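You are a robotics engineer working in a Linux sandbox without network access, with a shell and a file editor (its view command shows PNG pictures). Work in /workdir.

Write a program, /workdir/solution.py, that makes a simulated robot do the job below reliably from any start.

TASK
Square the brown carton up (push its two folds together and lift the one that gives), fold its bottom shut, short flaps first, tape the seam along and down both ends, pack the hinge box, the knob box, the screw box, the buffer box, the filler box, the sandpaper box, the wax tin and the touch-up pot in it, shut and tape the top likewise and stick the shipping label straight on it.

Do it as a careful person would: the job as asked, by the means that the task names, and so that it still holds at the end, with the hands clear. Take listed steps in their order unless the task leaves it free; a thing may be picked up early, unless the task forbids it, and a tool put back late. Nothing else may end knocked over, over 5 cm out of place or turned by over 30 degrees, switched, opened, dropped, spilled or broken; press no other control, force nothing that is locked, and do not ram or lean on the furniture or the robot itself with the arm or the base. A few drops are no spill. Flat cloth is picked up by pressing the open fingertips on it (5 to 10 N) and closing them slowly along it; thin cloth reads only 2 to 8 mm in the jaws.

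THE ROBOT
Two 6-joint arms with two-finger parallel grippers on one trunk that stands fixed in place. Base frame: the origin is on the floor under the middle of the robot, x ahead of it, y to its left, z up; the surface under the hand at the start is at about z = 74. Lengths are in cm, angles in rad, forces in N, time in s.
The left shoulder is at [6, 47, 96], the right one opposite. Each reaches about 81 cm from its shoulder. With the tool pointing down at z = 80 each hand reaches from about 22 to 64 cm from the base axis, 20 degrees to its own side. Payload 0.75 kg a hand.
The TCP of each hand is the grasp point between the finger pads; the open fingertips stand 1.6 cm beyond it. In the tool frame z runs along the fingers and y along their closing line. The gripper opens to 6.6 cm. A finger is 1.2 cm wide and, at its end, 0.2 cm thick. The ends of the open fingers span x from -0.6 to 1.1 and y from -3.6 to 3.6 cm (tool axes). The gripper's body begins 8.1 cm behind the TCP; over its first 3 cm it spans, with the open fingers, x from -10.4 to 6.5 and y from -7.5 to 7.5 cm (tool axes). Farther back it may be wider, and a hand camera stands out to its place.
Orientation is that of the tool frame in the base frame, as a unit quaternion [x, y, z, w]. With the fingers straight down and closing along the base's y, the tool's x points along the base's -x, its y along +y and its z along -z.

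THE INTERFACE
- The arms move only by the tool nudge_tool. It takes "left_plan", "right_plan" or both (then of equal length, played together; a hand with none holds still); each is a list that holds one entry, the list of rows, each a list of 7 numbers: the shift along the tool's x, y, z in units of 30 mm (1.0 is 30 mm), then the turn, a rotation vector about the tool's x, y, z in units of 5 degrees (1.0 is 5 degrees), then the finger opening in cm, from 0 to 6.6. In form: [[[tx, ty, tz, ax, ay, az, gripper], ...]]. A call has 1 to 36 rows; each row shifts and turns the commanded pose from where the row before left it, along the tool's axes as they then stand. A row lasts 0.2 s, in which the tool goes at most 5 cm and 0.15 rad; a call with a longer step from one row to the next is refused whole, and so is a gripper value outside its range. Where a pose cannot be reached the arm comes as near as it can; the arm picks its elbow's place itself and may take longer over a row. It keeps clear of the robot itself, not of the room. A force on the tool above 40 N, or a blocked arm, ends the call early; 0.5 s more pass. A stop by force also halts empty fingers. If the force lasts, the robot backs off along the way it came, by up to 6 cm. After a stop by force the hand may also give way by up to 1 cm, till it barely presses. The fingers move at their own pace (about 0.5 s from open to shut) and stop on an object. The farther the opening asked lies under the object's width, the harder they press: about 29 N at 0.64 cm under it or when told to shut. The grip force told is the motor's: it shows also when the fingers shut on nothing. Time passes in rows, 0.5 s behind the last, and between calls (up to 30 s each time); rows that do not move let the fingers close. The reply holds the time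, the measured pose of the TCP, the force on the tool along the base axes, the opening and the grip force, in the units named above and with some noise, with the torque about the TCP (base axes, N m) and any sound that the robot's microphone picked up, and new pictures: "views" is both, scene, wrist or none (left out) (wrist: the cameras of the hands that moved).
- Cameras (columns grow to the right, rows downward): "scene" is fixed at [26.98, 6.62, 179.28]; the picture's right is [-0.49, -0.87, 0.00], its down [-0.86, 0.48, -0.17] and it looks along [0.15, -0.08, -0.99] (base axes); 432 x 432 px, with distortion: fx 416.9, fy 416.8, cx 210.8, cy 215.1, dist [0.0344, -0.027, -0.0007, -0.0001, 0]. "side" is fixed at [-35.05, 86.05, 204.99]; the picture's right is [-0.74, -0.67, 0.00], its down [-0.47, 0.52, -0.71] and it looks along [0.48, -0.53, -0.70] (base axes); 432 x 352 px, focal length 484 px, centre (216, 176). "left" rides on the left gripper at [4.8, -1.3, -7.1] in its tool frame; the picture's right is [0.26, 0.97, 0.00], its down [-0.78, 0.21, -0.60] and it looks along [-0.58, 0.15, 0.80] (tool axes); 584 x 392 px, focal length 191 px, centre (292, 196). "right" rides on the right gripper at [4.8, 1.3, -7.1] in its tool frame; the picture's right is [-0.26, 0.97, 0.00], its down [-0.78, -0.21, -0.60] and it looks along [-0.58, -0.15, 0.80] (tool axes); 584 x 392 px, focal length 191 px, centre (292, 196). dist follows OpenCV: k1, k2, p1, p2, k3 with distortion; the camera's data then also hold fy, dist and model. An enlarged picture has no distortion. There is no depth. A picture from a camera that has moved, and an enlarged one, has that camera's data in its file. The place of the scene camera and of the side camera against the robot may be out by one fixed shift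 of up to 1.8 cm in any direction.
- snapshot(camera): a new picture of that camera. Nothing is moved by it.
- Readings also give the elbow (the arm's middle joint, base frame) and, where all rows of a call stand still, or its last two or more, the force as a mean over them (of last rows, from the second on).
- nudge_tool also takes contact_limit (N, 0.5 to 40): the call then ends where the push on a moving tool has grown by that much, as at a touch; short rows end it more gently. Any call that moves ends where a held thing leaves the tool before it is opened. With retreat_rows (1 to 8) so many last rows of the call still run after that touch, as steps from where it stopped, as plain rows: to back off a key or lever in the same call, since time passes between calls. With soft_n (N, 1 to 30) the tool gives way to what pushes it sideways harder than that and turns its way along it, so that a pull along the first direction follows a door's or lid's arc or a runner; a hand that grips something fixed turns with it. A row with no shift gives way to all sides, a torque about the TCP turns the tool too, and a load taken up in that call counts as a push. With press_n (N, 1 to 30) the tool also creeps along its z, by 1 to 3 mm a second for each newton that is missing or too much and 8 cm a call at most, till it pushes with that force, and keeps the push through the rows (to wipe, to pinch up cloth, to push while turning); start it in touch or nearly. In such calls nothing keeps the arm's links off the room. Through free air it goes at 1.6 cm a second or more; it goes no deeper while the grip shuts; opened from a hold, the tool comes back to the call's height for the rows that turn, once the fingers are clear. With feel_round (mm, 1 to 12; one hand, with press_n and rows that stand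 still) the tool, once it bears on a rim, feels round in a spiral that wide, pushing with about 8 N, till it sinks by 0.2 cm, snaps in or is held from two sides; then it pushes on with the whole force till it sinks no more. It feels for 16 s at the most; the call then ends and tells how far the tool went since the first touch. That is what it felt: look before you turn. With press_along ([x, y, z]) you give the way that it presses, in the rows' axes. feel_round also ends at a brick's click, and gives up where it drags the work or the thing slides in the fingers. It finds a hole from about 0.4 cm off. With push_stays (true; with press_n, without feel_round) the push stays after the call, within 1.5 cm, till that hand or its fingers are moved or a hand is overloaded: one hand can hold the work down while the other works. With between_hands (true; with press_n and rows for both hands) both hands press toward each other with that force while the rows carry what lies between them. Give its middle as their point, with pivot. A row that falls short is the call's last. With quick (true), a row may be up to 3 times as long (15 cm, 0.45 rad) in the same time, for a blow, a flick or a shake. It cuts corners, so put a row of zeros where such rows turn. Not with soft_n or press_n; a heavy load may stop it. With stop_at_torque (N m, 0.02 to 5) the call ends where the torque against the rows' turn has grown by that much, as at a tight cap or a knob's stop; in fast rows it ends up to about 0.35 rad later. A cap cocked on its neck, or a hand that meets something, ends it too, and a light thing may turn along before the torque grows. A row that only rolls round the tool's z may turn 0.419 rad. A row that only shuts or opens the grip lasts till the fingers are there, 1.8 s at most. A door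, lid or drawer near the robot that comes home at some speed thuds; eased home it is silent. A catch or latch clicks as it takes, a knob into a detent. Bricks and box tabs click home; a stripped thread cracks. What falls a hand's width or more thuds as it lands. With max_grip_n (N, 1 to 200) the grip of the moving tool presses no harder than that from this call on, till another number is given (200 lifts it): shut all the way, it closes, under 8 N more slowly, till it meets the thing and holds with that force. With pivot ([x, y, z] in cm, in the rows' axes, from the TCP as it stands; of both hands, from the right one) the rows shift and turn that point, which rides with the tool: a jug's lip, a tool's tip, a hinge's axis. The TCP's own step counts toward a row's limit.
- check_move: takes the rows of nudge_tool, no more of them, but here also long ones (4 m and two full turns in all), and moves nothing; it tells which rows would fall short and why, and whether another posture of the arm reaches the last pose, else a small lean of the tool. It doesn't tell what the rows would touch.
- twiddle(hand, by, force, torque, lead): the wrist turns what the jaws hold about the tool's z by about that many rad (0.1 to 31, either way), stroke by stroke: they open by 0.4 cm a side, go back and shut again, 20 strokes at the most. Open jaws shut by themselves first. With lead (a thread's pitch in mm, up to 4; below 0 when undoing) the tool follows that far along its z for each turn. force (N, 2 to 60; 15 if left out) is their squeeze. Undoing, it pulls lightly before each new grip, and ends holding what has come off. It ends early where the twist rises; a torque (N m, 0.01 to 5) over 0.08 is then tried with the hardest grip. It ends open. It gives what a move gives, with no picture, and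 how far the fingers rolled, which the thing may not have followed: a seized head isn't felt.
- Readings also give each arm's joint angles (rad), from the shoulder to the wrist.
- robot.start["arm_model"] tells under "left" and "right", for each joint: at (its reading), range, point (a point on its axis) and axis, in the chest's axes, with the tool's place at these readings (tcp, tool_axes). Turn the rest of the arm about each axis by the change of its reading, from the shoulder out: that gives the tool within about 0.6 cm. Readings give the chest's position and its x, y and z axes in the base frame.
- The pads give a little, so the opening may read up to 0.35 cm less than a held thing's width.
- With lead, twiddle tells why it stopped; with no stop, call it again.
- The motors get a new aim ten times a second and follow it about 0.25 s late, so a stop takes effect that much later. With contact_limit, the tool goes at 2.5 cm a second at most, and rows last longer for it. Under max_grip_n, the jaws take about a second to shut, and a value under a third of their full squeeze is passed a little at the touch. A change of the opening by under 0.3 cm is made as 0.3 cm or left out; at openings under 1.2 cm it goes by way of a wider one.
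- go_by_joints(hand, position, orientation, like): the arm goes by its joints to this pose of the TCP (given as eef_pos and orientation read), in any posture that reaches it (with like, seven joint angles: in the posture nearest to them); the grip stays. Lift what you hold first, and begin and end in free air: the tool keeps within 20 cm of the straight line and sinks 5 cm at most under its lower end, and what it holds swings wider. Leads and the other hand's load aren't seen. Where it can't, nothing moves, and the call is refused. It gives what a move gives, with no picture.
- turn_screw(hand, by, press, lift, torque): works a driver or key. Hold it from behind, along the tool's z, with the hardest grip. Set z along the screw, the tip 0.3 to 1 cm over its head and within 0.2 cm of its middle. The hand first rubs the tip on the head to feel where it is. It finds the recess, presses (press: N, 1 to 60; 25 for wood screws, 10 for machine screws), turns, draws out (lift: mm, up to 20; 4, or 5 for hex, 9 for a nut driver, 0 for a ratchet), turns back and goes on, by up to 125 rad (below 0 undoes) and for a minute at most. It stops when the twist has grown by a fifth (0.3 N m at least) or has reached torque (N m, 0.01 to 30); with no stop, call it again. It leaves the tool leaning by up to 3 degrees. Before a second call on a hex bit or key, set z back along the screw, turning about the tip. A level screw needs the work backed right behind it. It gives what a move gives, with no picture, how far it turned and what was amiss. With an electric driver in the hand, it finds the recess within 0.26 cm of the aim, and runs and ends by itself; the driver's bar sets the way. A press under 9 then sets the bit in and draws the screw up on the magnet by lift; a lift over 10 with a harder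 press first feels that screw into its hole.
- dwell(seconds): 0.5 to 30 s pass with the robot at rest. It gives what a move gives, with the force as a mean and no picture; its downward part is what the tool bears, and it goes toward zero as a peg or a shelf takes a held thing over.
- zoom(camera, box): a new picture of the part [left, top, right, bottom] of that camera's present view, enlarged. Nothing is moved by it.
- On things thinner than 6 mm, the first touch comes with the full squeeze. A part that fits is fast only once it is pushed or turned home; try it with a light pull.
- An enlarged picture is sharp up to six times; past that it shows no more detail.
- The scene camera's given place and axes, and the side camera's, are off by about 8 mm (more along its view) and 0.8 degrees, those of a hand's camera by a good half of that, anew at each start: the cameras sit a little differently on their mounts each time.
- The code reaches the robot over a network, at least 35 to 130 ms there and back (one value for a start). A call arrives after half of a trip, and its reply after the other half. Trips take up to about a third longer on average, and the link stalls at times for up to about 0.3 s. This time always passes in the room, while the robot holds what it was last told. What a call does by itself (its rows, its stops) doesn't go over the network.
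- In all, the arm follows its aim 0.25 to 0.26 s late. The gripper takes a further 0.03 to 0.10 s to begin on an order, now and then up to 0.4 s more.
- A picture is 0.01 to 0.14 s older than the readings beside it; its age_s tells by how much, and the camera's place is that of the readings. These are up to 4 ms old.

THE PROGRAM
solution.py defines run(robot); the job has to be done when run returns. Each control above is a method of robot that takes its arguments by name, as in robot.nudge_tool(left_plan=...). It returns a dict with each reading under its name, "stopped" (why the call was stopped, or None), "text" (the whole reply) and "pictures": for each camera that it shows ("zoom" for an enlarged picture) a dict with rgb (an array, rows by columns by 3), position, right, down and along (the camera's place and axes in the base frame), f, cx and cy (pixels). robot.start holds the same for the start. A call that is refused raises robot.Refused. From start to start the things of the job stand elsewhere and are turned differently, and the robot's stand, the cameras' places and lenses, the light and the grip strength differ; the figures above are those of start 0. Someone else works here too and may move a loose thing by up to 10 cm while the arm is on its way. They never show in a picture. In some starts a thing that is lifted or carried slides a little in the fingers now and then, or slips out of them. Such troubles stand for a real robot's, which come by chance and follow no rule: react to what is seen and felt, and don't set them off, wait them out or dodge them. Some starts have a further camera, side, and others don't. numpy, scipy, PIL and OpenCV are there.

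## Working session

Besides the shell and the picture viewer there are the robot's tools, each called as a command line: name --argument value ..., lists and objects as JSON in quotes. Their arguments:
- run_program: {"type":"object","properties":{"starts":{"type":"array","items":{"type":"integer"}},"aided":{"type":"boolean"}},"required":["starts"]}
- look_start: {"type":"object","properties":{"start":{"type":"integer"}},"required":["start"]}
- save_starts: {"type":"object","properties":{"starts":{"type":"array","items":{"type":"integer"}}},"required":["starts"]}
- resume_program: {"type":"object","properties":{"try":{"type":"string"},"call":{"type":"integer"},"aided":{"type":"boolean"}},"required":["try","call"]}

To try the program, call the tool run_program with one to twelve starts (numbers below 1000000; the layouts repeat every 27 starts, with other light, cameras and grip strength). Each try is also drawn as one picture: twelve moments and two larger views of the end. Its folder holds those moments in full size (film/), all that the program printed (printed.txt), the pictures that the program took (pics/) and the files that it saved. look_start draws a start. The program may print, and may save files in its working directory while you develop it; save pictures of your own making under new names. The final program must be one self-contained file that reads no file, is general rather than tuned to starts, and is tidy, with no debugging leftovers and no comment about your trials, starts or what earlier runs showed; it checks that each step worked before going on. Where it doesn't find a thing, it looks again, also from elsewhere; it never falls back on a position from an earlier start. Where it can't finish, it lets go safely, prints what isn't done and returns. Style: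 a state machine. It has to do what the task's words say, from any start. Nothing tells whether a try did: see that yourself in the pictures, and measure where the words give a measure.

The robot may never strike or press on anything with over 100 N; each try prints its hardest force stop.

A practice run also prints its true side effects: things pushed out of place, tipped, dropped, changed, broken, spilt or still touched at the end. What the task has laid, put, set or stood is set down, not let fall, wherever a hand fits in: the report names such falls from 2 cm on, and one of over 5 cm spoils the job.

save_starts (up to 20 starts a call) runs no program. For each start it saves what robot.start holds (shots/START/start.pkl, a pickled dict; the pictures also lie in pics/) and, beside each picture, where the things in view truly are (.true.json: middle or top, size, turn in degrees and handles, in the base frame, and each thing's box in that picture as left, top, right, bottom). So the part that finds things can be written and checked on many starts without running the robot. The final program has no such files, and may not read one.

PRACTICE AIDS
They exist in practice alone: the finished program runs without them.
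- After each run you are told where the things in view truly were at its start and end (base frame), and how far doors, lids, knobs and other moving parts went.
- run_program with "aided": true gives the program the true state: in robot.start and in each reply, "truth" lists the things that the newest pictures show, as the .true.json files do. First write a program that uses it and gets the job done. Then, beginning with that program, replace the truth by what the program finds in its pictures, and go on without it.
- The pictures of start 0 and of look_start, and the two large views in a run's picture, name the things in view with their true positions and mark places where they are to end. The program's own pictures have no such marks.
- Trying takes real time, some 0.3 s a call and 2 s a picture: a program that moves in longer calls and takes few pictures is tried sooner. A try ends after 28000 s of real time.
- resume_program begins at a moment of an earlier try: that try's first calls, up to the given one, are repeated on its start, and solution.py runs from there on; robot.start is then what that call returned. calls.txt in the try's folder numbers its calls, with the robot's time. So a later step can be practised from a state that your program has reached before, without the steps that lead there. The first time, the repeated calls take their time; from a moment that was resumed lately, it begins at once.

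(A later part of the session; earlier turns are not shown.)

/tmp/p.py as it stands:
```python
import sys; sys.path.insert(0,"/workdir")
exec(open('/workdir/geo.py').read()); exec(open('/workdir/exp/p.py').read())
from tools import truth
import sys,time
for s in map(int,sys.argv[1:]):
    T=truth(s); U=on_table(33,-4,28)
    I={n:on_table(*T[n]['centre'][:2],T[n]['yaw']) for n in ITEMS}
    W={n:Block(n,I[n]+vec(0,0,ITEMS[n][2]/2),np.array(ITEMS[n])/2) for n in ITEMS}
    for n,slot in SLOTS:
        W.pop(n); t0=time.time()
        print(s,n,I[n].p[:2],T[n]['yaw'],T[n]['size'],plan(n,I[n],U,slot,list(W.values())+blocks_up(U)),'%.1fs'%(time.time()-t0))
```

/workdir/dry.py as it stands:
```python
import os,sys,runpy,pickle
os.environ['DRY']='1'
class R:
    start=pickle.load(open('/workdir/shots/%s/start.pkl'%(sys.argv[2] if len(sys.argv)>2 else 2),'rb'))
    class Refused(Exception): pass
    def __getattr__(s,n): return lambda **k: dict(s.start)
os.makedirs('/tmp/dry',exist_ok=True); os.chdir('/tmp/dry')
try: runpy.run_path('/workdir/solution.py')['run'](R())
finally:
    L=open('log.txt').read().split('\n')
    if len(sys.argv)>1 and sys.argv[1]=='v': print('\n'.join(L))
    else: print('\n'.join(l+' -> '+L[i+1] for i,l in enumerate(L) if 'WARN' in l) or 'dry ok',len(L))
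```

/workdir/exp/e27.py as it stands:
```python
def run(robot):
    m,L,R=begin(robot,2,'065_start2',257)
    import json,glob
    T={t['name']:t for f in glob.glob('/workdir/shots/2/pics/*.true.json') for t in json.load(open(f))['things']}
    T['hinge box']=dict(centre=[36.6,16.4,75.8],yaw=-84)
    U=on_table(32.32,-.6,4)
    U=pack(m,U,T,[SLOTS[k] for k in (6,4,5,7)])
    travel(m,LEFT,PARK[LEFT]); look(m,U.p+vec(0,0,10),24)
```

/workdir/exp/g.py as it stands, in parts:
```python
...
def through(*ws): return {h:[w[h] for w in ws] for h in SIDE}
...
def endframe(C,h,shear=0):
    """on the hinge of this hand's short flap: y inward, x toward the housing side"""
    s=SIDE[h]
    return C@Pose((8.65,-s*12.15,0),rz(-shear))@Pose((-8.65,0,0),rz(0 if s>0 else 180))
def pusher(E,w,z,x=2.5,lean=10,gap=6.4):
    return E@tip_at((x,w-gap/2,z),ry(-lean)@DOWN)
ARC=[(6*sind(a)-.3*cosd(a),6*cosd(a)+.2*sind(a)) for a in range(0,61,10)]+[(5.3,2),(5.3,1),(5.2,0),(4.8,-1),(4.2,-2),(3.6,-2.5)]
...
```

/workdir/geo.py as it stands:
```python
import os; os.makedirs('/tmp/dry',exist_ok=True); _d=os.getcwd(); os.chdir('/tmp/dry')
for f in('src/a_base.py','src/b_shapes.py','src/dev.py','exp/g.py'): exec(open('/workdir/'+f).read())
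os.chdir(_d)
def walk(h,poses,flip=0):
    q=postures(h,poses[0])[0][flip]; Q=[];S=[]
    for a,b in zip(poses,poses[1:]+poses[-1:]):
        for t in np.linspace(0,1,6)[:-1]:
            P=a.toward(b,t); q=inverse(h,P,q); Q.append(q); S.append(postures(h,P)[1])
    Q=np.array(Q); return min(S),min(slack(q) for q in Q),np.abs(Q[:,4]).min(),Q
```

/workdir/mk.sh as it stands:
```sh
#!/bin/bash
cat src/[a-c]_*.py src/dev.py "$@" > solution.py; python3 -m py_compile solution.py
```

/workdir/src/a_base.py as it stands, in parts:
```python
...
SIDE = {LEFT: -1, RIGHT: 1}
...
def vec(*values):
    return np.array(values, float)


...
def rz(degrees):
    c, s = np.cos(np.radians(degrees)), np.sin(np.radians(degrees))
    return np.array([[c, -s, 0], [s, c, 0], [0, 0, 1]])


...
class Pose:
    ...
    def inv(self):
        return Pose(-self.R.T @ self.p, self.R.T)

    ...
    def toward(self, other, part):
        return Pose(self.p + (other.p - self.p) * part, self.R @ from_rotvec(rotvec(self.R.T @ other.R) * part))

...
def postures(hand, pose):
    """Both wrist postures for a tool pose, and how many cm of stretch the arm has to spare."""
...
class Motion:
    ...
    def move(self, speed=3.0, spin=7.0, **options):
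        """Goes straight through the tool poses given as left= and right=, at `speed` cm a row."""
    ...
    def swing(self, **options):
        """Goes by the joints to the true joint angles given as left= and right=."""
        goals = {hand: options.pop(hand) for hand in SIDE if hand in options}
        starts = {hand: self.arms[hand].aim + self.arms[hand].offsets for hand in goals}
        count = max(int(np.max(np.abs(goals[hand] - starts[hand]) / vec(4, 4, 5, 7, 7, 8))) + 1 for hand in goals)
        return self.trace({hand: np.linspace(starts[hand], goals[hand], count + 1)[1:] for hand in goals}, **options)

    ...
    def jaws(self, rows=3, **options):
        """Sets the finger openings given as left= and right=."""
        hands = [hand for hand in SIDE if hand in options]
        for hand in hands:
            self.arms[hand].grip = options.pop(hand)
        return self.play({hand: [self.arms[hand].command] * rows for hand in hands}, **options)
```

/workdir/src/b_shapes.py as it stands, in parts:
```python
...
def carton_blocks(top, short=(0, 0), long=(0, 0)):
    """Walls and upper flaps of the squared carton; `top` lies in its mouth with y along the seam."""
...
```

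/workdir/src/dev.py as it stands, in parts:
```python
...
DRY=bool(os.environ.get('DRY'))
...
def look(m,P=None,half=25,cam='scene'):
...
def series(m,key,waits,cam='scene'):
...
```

```bash
cd /workdir; cat >> exp/e27.py <<'E'
    C=U+vec(0,0,10.2); c=C.p; E={h:endframe(C,h) for h in SIDE}
    L.grip=R.grip=6.4; m.world=carton_blocks(C)
    m.swing(**{h:postures(h,pusher(E[h],-3,15,lean=15))[0][0] for h in SIDE})
    m.move(**{h:pusher(E[h],-2.5,6,lean=15) for h in SIDE})
    m.world=[b for b in carton_blocks(C) if 'flap short' not in b.name]
    A=ARC[:-2]+[(4.3,-2.5),(3.6,-4)]
    for part in (A[:7],A[7:]):
        m.move(**{h:[pusher(E[h],w,z,lean=15) for w,z in part] for h in SIDE},speed=1,free=False); look(m,c,20)
    m.move(**{h:pusher(E[h],2.6,-4.3,lean=15,gap=4.5) for h in SIDE if setattr(m.arms[h],'grip',4.5) is None},speed=1,free=False)
    m.jaws(left=0,right=0,rows=5); look(m,c,20,'side');look(m,c,20)
    W=Pose((35.3,-8,C.p[2]),rz(55)); m.world=None
    grips={h:C.inv()@a.goal for h,a in m.arms.items()}
    m.move(**through(*[{h:C.toward(W,t)@g for h,g in grips.items()} for t in np.linspace(.1,1,10)]),speed=1,spin=3,free=False); look(m,c,20)
    if not DRY: m.robot.dwell(seconds=15)
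    m.strict=False; m.jaws(left=5,right=5); m.strict=True
    m.move(**{h:[a.goal+vec(0,0,4),a.goal+W.R@vec(0,-3*SIDE[h],15)] for h,a in m.arms.items()},speed=2,free=False)
    look(m,c,24); series(m,['left top flap','right top flap'],[2,5])
E
./mk.sh exp/g.py exp/p.py exp/e27.py; python dry.py v | tail -22
```

```text
286 l tip [65.5 20.4 74.9] q [ 16  66  42  29  57 -68]
287 l tip [65.5 20.4 74.9] q [ 16  66  42  29  57 -68]
288 l tip [65.5 20.4 80.9] q [ 16  60  42  27  63 -64]
289 l tip [32.7 -1.2 95.6] q [ 63  21  82  -5  51 -24]
290 l tip [35.2 -1.5 84.6] q [ 60  32  87  -5  35 -25]
  WARN left rail/flap long +1 0.3 at 0/4
291 l tip [35.2 -1.5 80.1] q [ 60  36  89  -6  29 -24]
292 l tip [35.2 -1.5 80.1] q [ 60  36  89  -6  29 -24]
  WARN left rail/flap long +1 0.3 at 1/9
293 l tip [32.7 -1.2 95.6] q [ 63  21  82  -5  51 -24]
294 l tip [ 30.   36.  106.4] q [ 25 -18 105   0  93 -25]
295 l tip [28.5 17.5 99.2] q [  46    9   89   11   91 -131] r tip [ 36.1 -18.7  99.2] q [ 49   3  98 -11  69  48]
296 l tip [28.6 17.  90.2] q [  46   15   99   12   76 -134] r tip [ 36.1 -18.2  90.2] q [ 49   9 108 -13  53  52]
297 l tip [29.1  9.5 87.4] q [  52   28   85   13   76 -128] r tip [ 35.5 -10.7  87.4] q [ 56  21  96 -15  55  60]
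298 l tip [29.  10.9 80.2] q [  51   32   93   14   65 -132] r tip [ 35.6 -12.1  80.2] q [ 55  27 103 -17  42  63]
  WARN left housing/flap long -1 0.5 at 0/1; right housing/flap long +1 0.5 at 0/1
299 l tip [29.  11.  79.9] q [  51   32   93   14   64 -132] r tip [ 35.6 -12.2  79.9] q [ 55  27 103 -18  42  63]
300 l tip [29.  11.  79.9] q [  51   32   93   14   64 -132] r tip [ 35.6 -12.2  79.9] q [ 55  27 103 -18  42  63]
301 l tip [24.2 -3.3 79.9] q [ 65  40  78  16  55 -68] r tip [ 46.4 -12.7  79.9] q [ 39  36  87   6  43 -20]
302 l tip [24.2 -3.3 79.9] q [ 65  40  78  16  55 -68] r tip [ 46.4 -12.7  79.9] q [ 39  36  87   6  43 -20]
303 l tip [21.7 -1.6 94.9] q [ 67  25  74  13  73 -61] r tip [ 48.9 -14.4  94.9] q [ 35  27  72   5  68 -21]
```

```bash
cd /workdir && ls && cat exp/e27.py && cat exp/g.py && cat exp/p.py
```

```text
__pycache__
ba.py
cal.py
dry.py
exp
geo.py
h1.py
lag.py
lag2.py
lag3.py
lay.py
lg.py
mk.sh
pics
rect.py
res.py
runs
shots
solution.py
src
start0
tools.py
v
def run(robot):
    m,L,R=begin(robot,2,'065_start2',257)
    import json,glob
    T={t['name']:t for f in glob.glob('/workdir/shots/2/pics/*.true.json') for t in json.load(open(f))['things']}
    T['hinge box']=dict(centre=[36.6,16.4,75.8],yaw=-84)
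    U=on_table(32.32,-.6,4)
    U=pack(m,U,T,[SLOTS[k] for k in (6,4,5,7)])
    travel(m,LEFT,PARK[LEFT]); look(m,U.p+vec(0,0,10),24)
    C=U+vec(0,0,10.2); c=C.p; E={h:endframe(C,h) for h in SIDE}
    L.grip=R.grip=6.4; m.world=carton_blocks(C)
    m.swing(**{h:postures(h,pusher(E[h],-3,15,lean=15))[0][0] for h in SIDE})
    m.move(**{h:pusher(E[h],-2.5,6,lean=15) for h in SIDE})
    m.world=[b for b in carton_blocks(C) if 'flap short' not in b.name]
    A=ARC[:-2]+[(4.3,-2.5),(3.6,-4)]
    for part in (A[:7],A[7:]):
        m.move(**{h:[pusher(E[h],w,z,lean=15) for w,z in part] for h in SIDE},speed=1,free=False); look(m,c,20)
    m.move(**{h:pusher(E[h],2.6,-4.3,lean=15,gap=4.5) for h in SIDE if setattr(m.arms[h],'grip',4.5) is None},speed=1,free=False)
    m.jaws(left=0,right=0,rows=5); look(m,c,20,'side');look(m,c,20)
    W=Pose((35.3,-8,C.p[2]),rz(55)); m.world=None
    grips={h:C.inv()@a.goal for h,a in m.arms.items()}
    m.move(**through(*[{h:C.toward(W,t)@g for h,g in grips.items()} for t in np.linspace(.1,1,10)]),speed=1,spin=3,free=False); look(m,c,20)
    if not DRY: m.robot.dwell(seconds=15)
    m.strict=False; m.jaws(left=5,right=5); m.strict=True
    m.move(**{h:[a.goal+vec(0,0,4),a.goal+W.R@vec(0,-3*SIDE[h],15)] for h,a in m.arms.items()},speed=2,free=False)
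    look(m,c,24); series(m,['left top flap','right top flap'],[2,5])
HOLD=Pose((-4.6,-1.7,-.7),axes((.78,0,-.625),(.6,0,.8)))
def gun(C,y,z,theta,x=0):
    """roller centre at (x,y,z) of C, handle theta from the vertical toward +y"""
    Rg=rx(-theta)@np.c_[-EZ,-EY,-EX]
    return C@Pose(vec(x,y,z)-Rg@ROLLER,Rg)@HOLD
def endtool(h,t): s=SIDE[h]; return axes((0,s*sind(t),-cosd(t)),(0,-s,0))
def carton(m,guess,side=1):
    if DRY: return guess
    t=m.robot.truth['brown carton']; R=rz(t['yaw']+90); R=R if R[:,0]@guess.R[:,0]>0 else R@rz(180)
    C=Pose(np.r_[(t['centre']+R[:,0]*8.6*side)[:2],guess.p[2]],R)
    say('   carton',C.p,heading(R[:,0])); return C
def truegun(m):
    G=m.arms[RIGHT].pose@HOLD.inv()
    if DRY: return G
    t=m.robot.truth['red tape gun']; d=unit(np.array(t['centre'])-t['handles'][0])
    z=unit(G.R[:,2]-d*(d@G.R[:,2])); return Pose(t['centre'],axes(z,turn(z,-10.36)@d))
def through(*ws): return {h:[w[h] for w in ws] for h in SIDE}
def shortflaps(m,C,hold=27):
    def short(h,a,off=0,roll=0):
        s=SIDE[h]; t=np.interp(a,[0,70,90,150,170],[65,30,30,10,6])
        return tip_at(flap_pose(C,-s,0,a)@vec(.3+off,0,4.5)+C.R[:,0]*roll,C.R@ry(-8*roll)@endtool(h,t)@rz(s*90*roll))
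    def both(angs,**k): return {h:[short(h,a,**k) for a in angs] for h in SIDE}
    for a in m.arms.values(): a.grip=6.4
    m.world=carton_blocks(C)
    m.swing(**{h:postures(h,short(h,0,off=3)+vec(0,0,7))[0][0] for h in SIDE})
    m.move(**both([0],off=3)); m.world=carton_blocks(C,(180,180))[4:]
    m.move(**both([0],off=-.5),speed=1,free=False)
    look(m,C.p,22)
    m.move(**both(range(20,81,10)),speed=1.2,free=False)
    look(m,C.p,22)
    for a in m.arms.values(): a.grip=0
    m.move(**through(*[{h:short(h,80,roll=r) for h in SIDE} for r in np.linspace(0,1,13)]),free=False)
    m.move(**both(range(80,161,10),roll=1),speed=1.5,free=False)
    look(m,C.p,22)
    if not DRY: m.robot.dwell(seconds=hold)
    m.move(**both(range(160,79,-10),roll=1),speed=1.5)
    m.move(**{h:a.goal+C.R@vec(0,-3*SIDE[h],9) for h,a in m.arms.items()})
def longflaps(m,C,hold=15):
    E={LEFT:1,RIGHT:-1}
    def long(h,b,off=0,r=6.8,y=0,up=0):
        s=SIDE[h]; e=E[h]; lean=np.interp(b,[0,60],[20,0])
        return tip_at(flap_pose(C,0,e,b)@vec(.8+off,0,r)+C.R@vec(0,-s*y,up),C.R@ry(e*lean)@endtool(h,42+b*.1))
    def both(*ks): return {h:[long(h,**k) for k in ks] for h in SIDE}
    m.world=carton_blocks(C,(90,90))
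    m.move(**both(dict(b=0,off=2,up=7,y=6),dict(b=0,off=2)))
    m.world=lambda t:carton_blocks(C,(90,90),(90*t,90*t))
    m.move(**both(*[dict(b=b) for b in range(0,91,10)]),speed=1.2,free=False)
    look(m,C.p,22)
    if not DRY: m.robot.dwell(seconds=hold)
    m.world=lambda t:carton_blocks(C,(90,90),(min(90,120-60*t),)*2)
    m.move(**both(*[dict(b=b) for b in range(90,39,-10)]+[dict(b=40,up=5,y=6)]),speed=2)
def backframe(m,guess):
    if DRY: return guess,0
    t=m.robot.truth; c=t['brown carton']; R=rz(c['yaw']+90); R=R if R[:,0]@guess.R[:,0]>0 else R@rz(180)
    w=max([(t[k]['n'],f(t[k]['now'])) for k,f in(('brown carton right wall',float),('brown carton left wall',float),('brown carton back wall',lambda v:180-v)) if k in t])[1]
    C=Pose(np.r_[(c['centre']+R@vec(17.3*sind(w)-8.65,-17.3*cosd(w),0))[:2],guess.p[2]],R)
    say('   backframe',C.p,heading(R[:,0]),'wall',w); return C,90-w
def endframe(C,h,shear=0):
    """on the hinge of this hand's short flap: y inward, x toward the housing side"""
    s=SIDE[h]
    return C@Pose((8.65,-s*12.15,0),rz(-shear))@Pose((-8.65,0,0),rz(0 if s>0 else 180))
def pusher(E,w,z,x=2.5,lean=10,gap=6.4):
    return E@tip_at((x,w-gap/2,z),ry(-lean)@DOWN)
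ARC=[(6*sind(a)-.3*cosd(a),6*cosd(a)+.2*sind(a)) for a in range(0,61,10)]+[(5.3,2),(5.3,1),(5.2,0),(4.8,-1),(4.2,-2),(3.6,-2.5)]
def longpusher(C,h,b,off=0,r=6.3,up=0,y=0):
    e=-SIDE[h]; F=flap_pose(C,0,e,b); t,g=(45,np.interp(b,[0,80],[-28,0])) if h==LEFT else (33,0)
    return tip_at(F@vec(.5+off,0,r)+C.R@vec(0,y,up),turn(F.R[:,0],g)@C.R@rz(0 if e<0 else 180)@ry(-t)@DOWN)
def heard(m,word): return len(re.findall(r'\b'+word+r'\b',' '.join(l for l in m.reply['text'].split('\n') if 'heard' in l)))
def tape(m,C,off=(-.3,-.6,.7)):
    L,R=m.arms.values(); n=[0]
    def g(y,z,th): return gun(C,y+off[1],z+off[2],th,x=off[0])
    def see(y,cam='scene'):
        look(m,C@vec(0,y,0),14,cam)
        if not DRY and m.robot.truth['red tape gun']['n']==m.robot.n: say('    roller',C.inv()@truegun(m)@ROLLER)
    def go(*way,speed=.8,spin=5):
        m.move(right=[g(*w) for w in way],speed=speed,spin=spin,free=False); n[0]+=1 if DRY else heard(m,'rip')
    def stick(k,y,z,th,nrm,d):
        for more,along in((0,0),(.4,0),(.8,0),(.8,.9),(.8,-.9),(1.3,0)):
            go((y-nrm[0]*(d+more)+nrm[1]*along,z-nrm[1]*(d+more)-nrm[0]*along,th))
            if n[0]>=k: return d+more
        see(y); raise Trouble('cell %d'%k)
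    m.world=None
    go((-15.3,-4,-40),speed=2)
    d=stick(1,-13.6,-4,-40,(-1,0),.9)
    go((-14,-3,-40),(-14,-.5,-40)); stick(2,-13.6,-.5,-40,(-1,0),d)
    go((-14.5,0,-40),(-14.5,3.3,-28),(-10.8,3.3,-15),speed=1.4); d=1.2
    for k in range(8):
        if k==5:
            m.move(left=[L.goal+vec(0,0,5),L.goal+vec(0,0,7)+C.R@vec(3,2,0),longpusher(C,LEFT,90,3,r=3,y=0)]); n[0]+=0 if DRY else heard(m,'rip')
            m.move(left=longpusher(C,LEFT,90,-2.8,r=3,y=0),speed=1,free=False)
        d=stick(3+k,-10.5+3*k+(.5 if k else -.3),1.5,-15+k*k*.6,(0,1),d)
    see(8)
    go((11.5,2.5,25),(15,2.5,50),(14.7,-.7,58),speed=1.4)
    d=stick(11,13.6,-.7,58,(1,0),.9); see(10)
    go((13.8,-1,58),(13.8,-3.6,58)); d=stick(12,13.6,-3.6,58,(1,0),d); see(10)
    for th in(45,38,30):
        go((13.6-d,-3.8,th))
        if DRY or heard(m,'snap'): break
    see(10)
    go((16,-4,th),(16,4,20),speed=1.5)
def squeezer(U,h,out=0,swing=0,pitch=0,gap=5):
    s=SIDE[h]; lean=rx(-s*pitch)@rz(swing)
    up=EZ*gap/2*(1 if pitch>=0 else -1)
    return U@tip_at(vec(0,-s*(LONG+out+.5*abs(sind(swing))),6.4)+up-lean@up,lean@axes((0,s,0),EX))
def blocks_up(U,**k): return carton_blocks(U@Pose((0,0,10.1)),**k)
def flip(m,C,E):
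    U=C@Pose(R=ry(180)); mid=Pose((0,0,6.5)); L,R=m.arms.values(); out=[-.9]
    def hands(U,out,a=0,b=0): return {LEFT:squeezer(U,LEFT,out,41*a,25*b-12*a),RIGHT:squeezer(U,RIGHT,out,19*a,22*b)}
    def carry(ws,**k):
        m.move(**through(*[hands(U,out[0],a,b) for U,a,b in ws]),free=False,**k)
        if DRY: return
        F=(L.force-R.force)@unit(L.tip-R.tip)/2; out[0]+=np.clip((F-22)/25,-.4,.4); say('    squeeze %.0f out %.2f'%(F,out[0]))
        if F<6: raise Trouble('slip')
    def see():
        look(m,C.p,28)
        if DRY: return
        t=m.robot.truth['brown carton']; say('    wall-tips',t['centre']-(L.tip+R.tip)/2,'%.1f'%np.linalg.norm(t['centre']-(L.tip+R.tip)/2))
    L.grip=R.grip=5; m.world=blocks_up(U)
    m.swing(**{h:postures(h,P+vec(0,0,14))[0][0] for h,P in hands(U,4,1).items()})
    m.move(**hands(U,1.8,1)); m.settle(LEFT,RIGHT); m.world=None
    carry([(U,1,0)],speed=.8); carry([(U,1,0)],speed=.8); see()
    B=U@mid+vec(0,0,1.8); A=Pose((*E.p[:2],B.p[2]),E.R@ry(180))
    carry([(B@mid.inv(),1,0)],speed=1); see()
    for ts in np.linspace(.1,1,10).reshape(2,-1): carry([(B.toward(A,t)@mid.inv(),1-t,0) for t in ts],speed=1.5,spin=5)
    A=Pose((*E.p[:2],94),A.R); carry([(A@mid.inv(),0,0)],speed=1.5); see()
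    for ts in np.arange(10,181,10).reshape(2,-1): carry([(A@Pose(R=ry(a))@mid.inv(),0,0) for a in ts])
    see(); carry([(E+vec(0,0,6.5),0,0)],speed=1.5)
    for ts in np.linspace(1/6,1,6).reshape(2,-1):
        carry([(E+vec(0,0,6.5-4.5*t),0,t) for t in ts],speed=1.5,spin=4); see()
    err=sum(a.pose.p-a.goal.p for a in m.arms.values())/2; E2=E+(-err); say('err',err)
    carry([(E2+vec(0,0,.3),0,1)],speed=.8); see()
    m.move(**hands(E,3,0,1),speed=.8,free=False); m.world=blocks_up(E)
    m.move(**hands(E+vec(0,0,12),7,0,1)); look(m,C.p,28)
ITEMS={'hinge box':(7,4.8,3.6),'knob box':(5,4.8,4),'screw box':(5.8,4,2.8),'buffer box':(5.5,3.8,2.2),'filler box':(7,3.4,2.2),'sandpaper box':(7,4.8,2.5),'wax tin':(5,5,2.6),'touch-up pot':(4.4,4.4,4)}
def hull(opening): return np.vstack([fingers(opening),*BODY.values()])
def clearance(P,opening,blocks,pts=None):
    pts=P@(hull(opening) if pts is None else pts)
    return min([B.distance(pts).min() for B in blocks])
def ease(h,P):
    (q,_),spare=postures(h,P)
    return min(slack(q),q[4]-12,165-q[2],q[2]-36 if spare>0 else spare*10-36)
def grip_of(name,turn_,pitch):
    """tool in the item's frame (origin: middle of its underside); pitch>0 leans the body to the camera side"""
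    H=ITEMS[name][2]; z=max(.6,H-2.3)
    R=rz(turn_)@ry(-pitch)@DOWN
    return Pose((0,0,z+TIP*cosd(pitch)+.3*abs(sind(pitch))),R)+R[:,0]*-.25
def slot_pose(U,slot,pitch,facing,lean,name,miss=0):
    """item frame with x along the camera-away direction"""
    X,Y,Z=slot; L,W,H=ITEMS[name]
    R=ry(-np.sign(X)*lean)@rz(-90*facing)@ry(-miss)
    return U@Pose((X,Y,Z+W/2*sind(lean)+L/2*abs(sind(miss))),R)
def plan(name,I,U,slot,world,hands=SIDE,verbose=False):
    best=None; walls=blocks_up(U); W=ITEMS[name][1]; pts=hull(min(OPEN,W+1.2))
    turns=range(0,360,15) if 'box' not in name else [a+b for a in range(0,360,90 if 'knob' in name else 180) for b in(0,-12,12,-24,24)]
    for h in hands:
        for pitch in range(-40,46,5):
            picks=[]
            for t in turns:
                P=I@grip_of(name,t,pitch); e=min(ease(h,P),ease(h,P+vec(0,0,6))+3)
                c=e>0 and min(clearance(P+vec(0,0,z),min(OPEN,W+2),world) for z in(0,6))
                if c>.4: picks.append((min(e/8,1)-('box' in name)*abs(wrap(t,90))/20+min(c,1.5),t))
            if not picks: continue
            ps,t=max(picks)
            for facing in(1,-1):
                for miss in(0,-8,8,-14,14):
                    for lean in(15,19,23):
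                        P=slot_pose(U,slot,pitch,facing,lean,name,miss)@grip_of(name,0,pitch)
                        e=min(ease(h,P),ease(h,P+vec(0,0,10))+3)
                        if e<=0: continue
                        c=clearance(P,0,walls,pts)
                        s=ps+min(e/8,1)+2*min(c,.8)-abs(miss)/25-abs(pitch)/80-lean/100
                        if not best or s>best[0]: best=(s,h,t,pitch,facing,lean,miss,round(c,1),round(ps,1),round(e))
    return best
SLOTS=[('filler box',(3.5,-7.6,.6)),('buffer box',(-3.5,-8,.6)),('sandpaper box',(3.5,7.6,.6)),('wax tin',(-3.5,8.3,.6)),
       ('hinge box',(3.5,0,.6)),('knob box',(-3.5,-2.6,.6)),('touch-up pot',(-3.5,2.6,.6)),('screw box',(3,0,4.2))]

def raised(h,q,H):
    _,w,P=chain(h,q); d=w-shoulder(h); z=max(d[2],H-96); r=np.hypot(*d[:2])
    return np.clip(inverse(h,P+(np.r_[d[:2]*min(1,np.sqrt(56**2-z*z)/r),z]-d),q),JOINT_LOW+5,JOINT_HIGH-5)
def travel(m,h,P,H=120,free=True):
    a=m.arms[h]; q0=a.aim+a.offsets; q1=postures(h,P)[0][0]; way=[q0,raised(h,q0,H),raised(h,q1,H),q1]; path=[]
    for u,v in zip(way,way[1:]):
        n=int(np.max(np.abs(u-v)/vec(4,4,5,7,7,8)))+1; path+=list(np.linspace(u,v,n+1)[1:])
    m.trace({h:path},free=free)
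PARK={h:Pose((30,-36*SIDE[h],108),rz(50*SIDE[h])@DOWN) for h in SIDE}
def upright(m,guess):
    if DRY: return guess
    t=m.robot.truth['brown carton']; R=rz(t['yaw']+90); R=R if R[:,0]@guess.R[:,0]>0 else R@rz(180)
    U=Pose(np.r_[(t['centre']-R[:,0]*8.6)[:2],74],R); say('   U',U.p,heading(R[:,0])); return U
def pack(m,U,T,slots=SLOTS):
    I={n:on_table(*T[n]['centre'][:2],T[n]['yaw']) for n,_ in slots}
    W={n:Block(n,I[n]+vec(0,0,ITEMS[n][2]/2),np.array(ITEMS[n])/2) for n in I}
    for n,slot in slots:
        W.pop(n); m.world=list(W.values())+blocks_up(U); w=ITEMS[n][1]
        pl=plan(n,I[n],U,slot,m.world); say(n,pl); _,h,t,pitch,facing,lean,miss=pl[:7]; a=m.arms[h]
        o=RIGHT if h==LEFT else LEFT
        if m.arms[o].goal.gap(PARK[o])[0]>3: travel(m,o,PARK[o])
        P=I[n]@grip_of(n,t,pitch); a.grip=min(OPEN,w+2.2)
        travel(m,h,P+vec(0,0,6)); m.settle(h)
        if not DRY: m.robot.snapshot(camera=h)
        m.move(**{h:P},speed=1.5); m.settle(h,tries=1); m.jaws(**{h:0},rows=4)
        m.move(**{h:P+vec(0,0,6)},speed=1.5,free=False)
        S=slot_pose(U,slot,pitch,facing,lean,n,miss)@grip_of(n,0,pitch)
        top=Pose(U@vec(0,slot[1]*.3,23),S.R); axis=np.cross(EZ,shoulder(h)-top.p)
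        while ease(h,top)<4: top=Pose(top.p,turn(axis,4)@top.R)
        travel(m,h,top,free=False)
        m.move(**{h:S+vec(0,0,9-slot[2])},speed=2,free=False); m.settle(h)
        m.move(**{h:S+vec(0,0,.3)},speed=1.2,free=False)
        m.jaws(**{h:min(OPEN,w+1.2)})
        m.move(**{h:[S+vec(0,0,9-slot[2]),top]},speed=2,free=False)
        if not DRY:
            m.robot.snapshot(camera=h); U=upright(m,U)
            t=m.robot.truth[n]; say('   placed',n,U.inv()@t['centre'],wrap(t['yaw']-heading(U.R[:,0])-90,180),t['tilt'])
    return U
```

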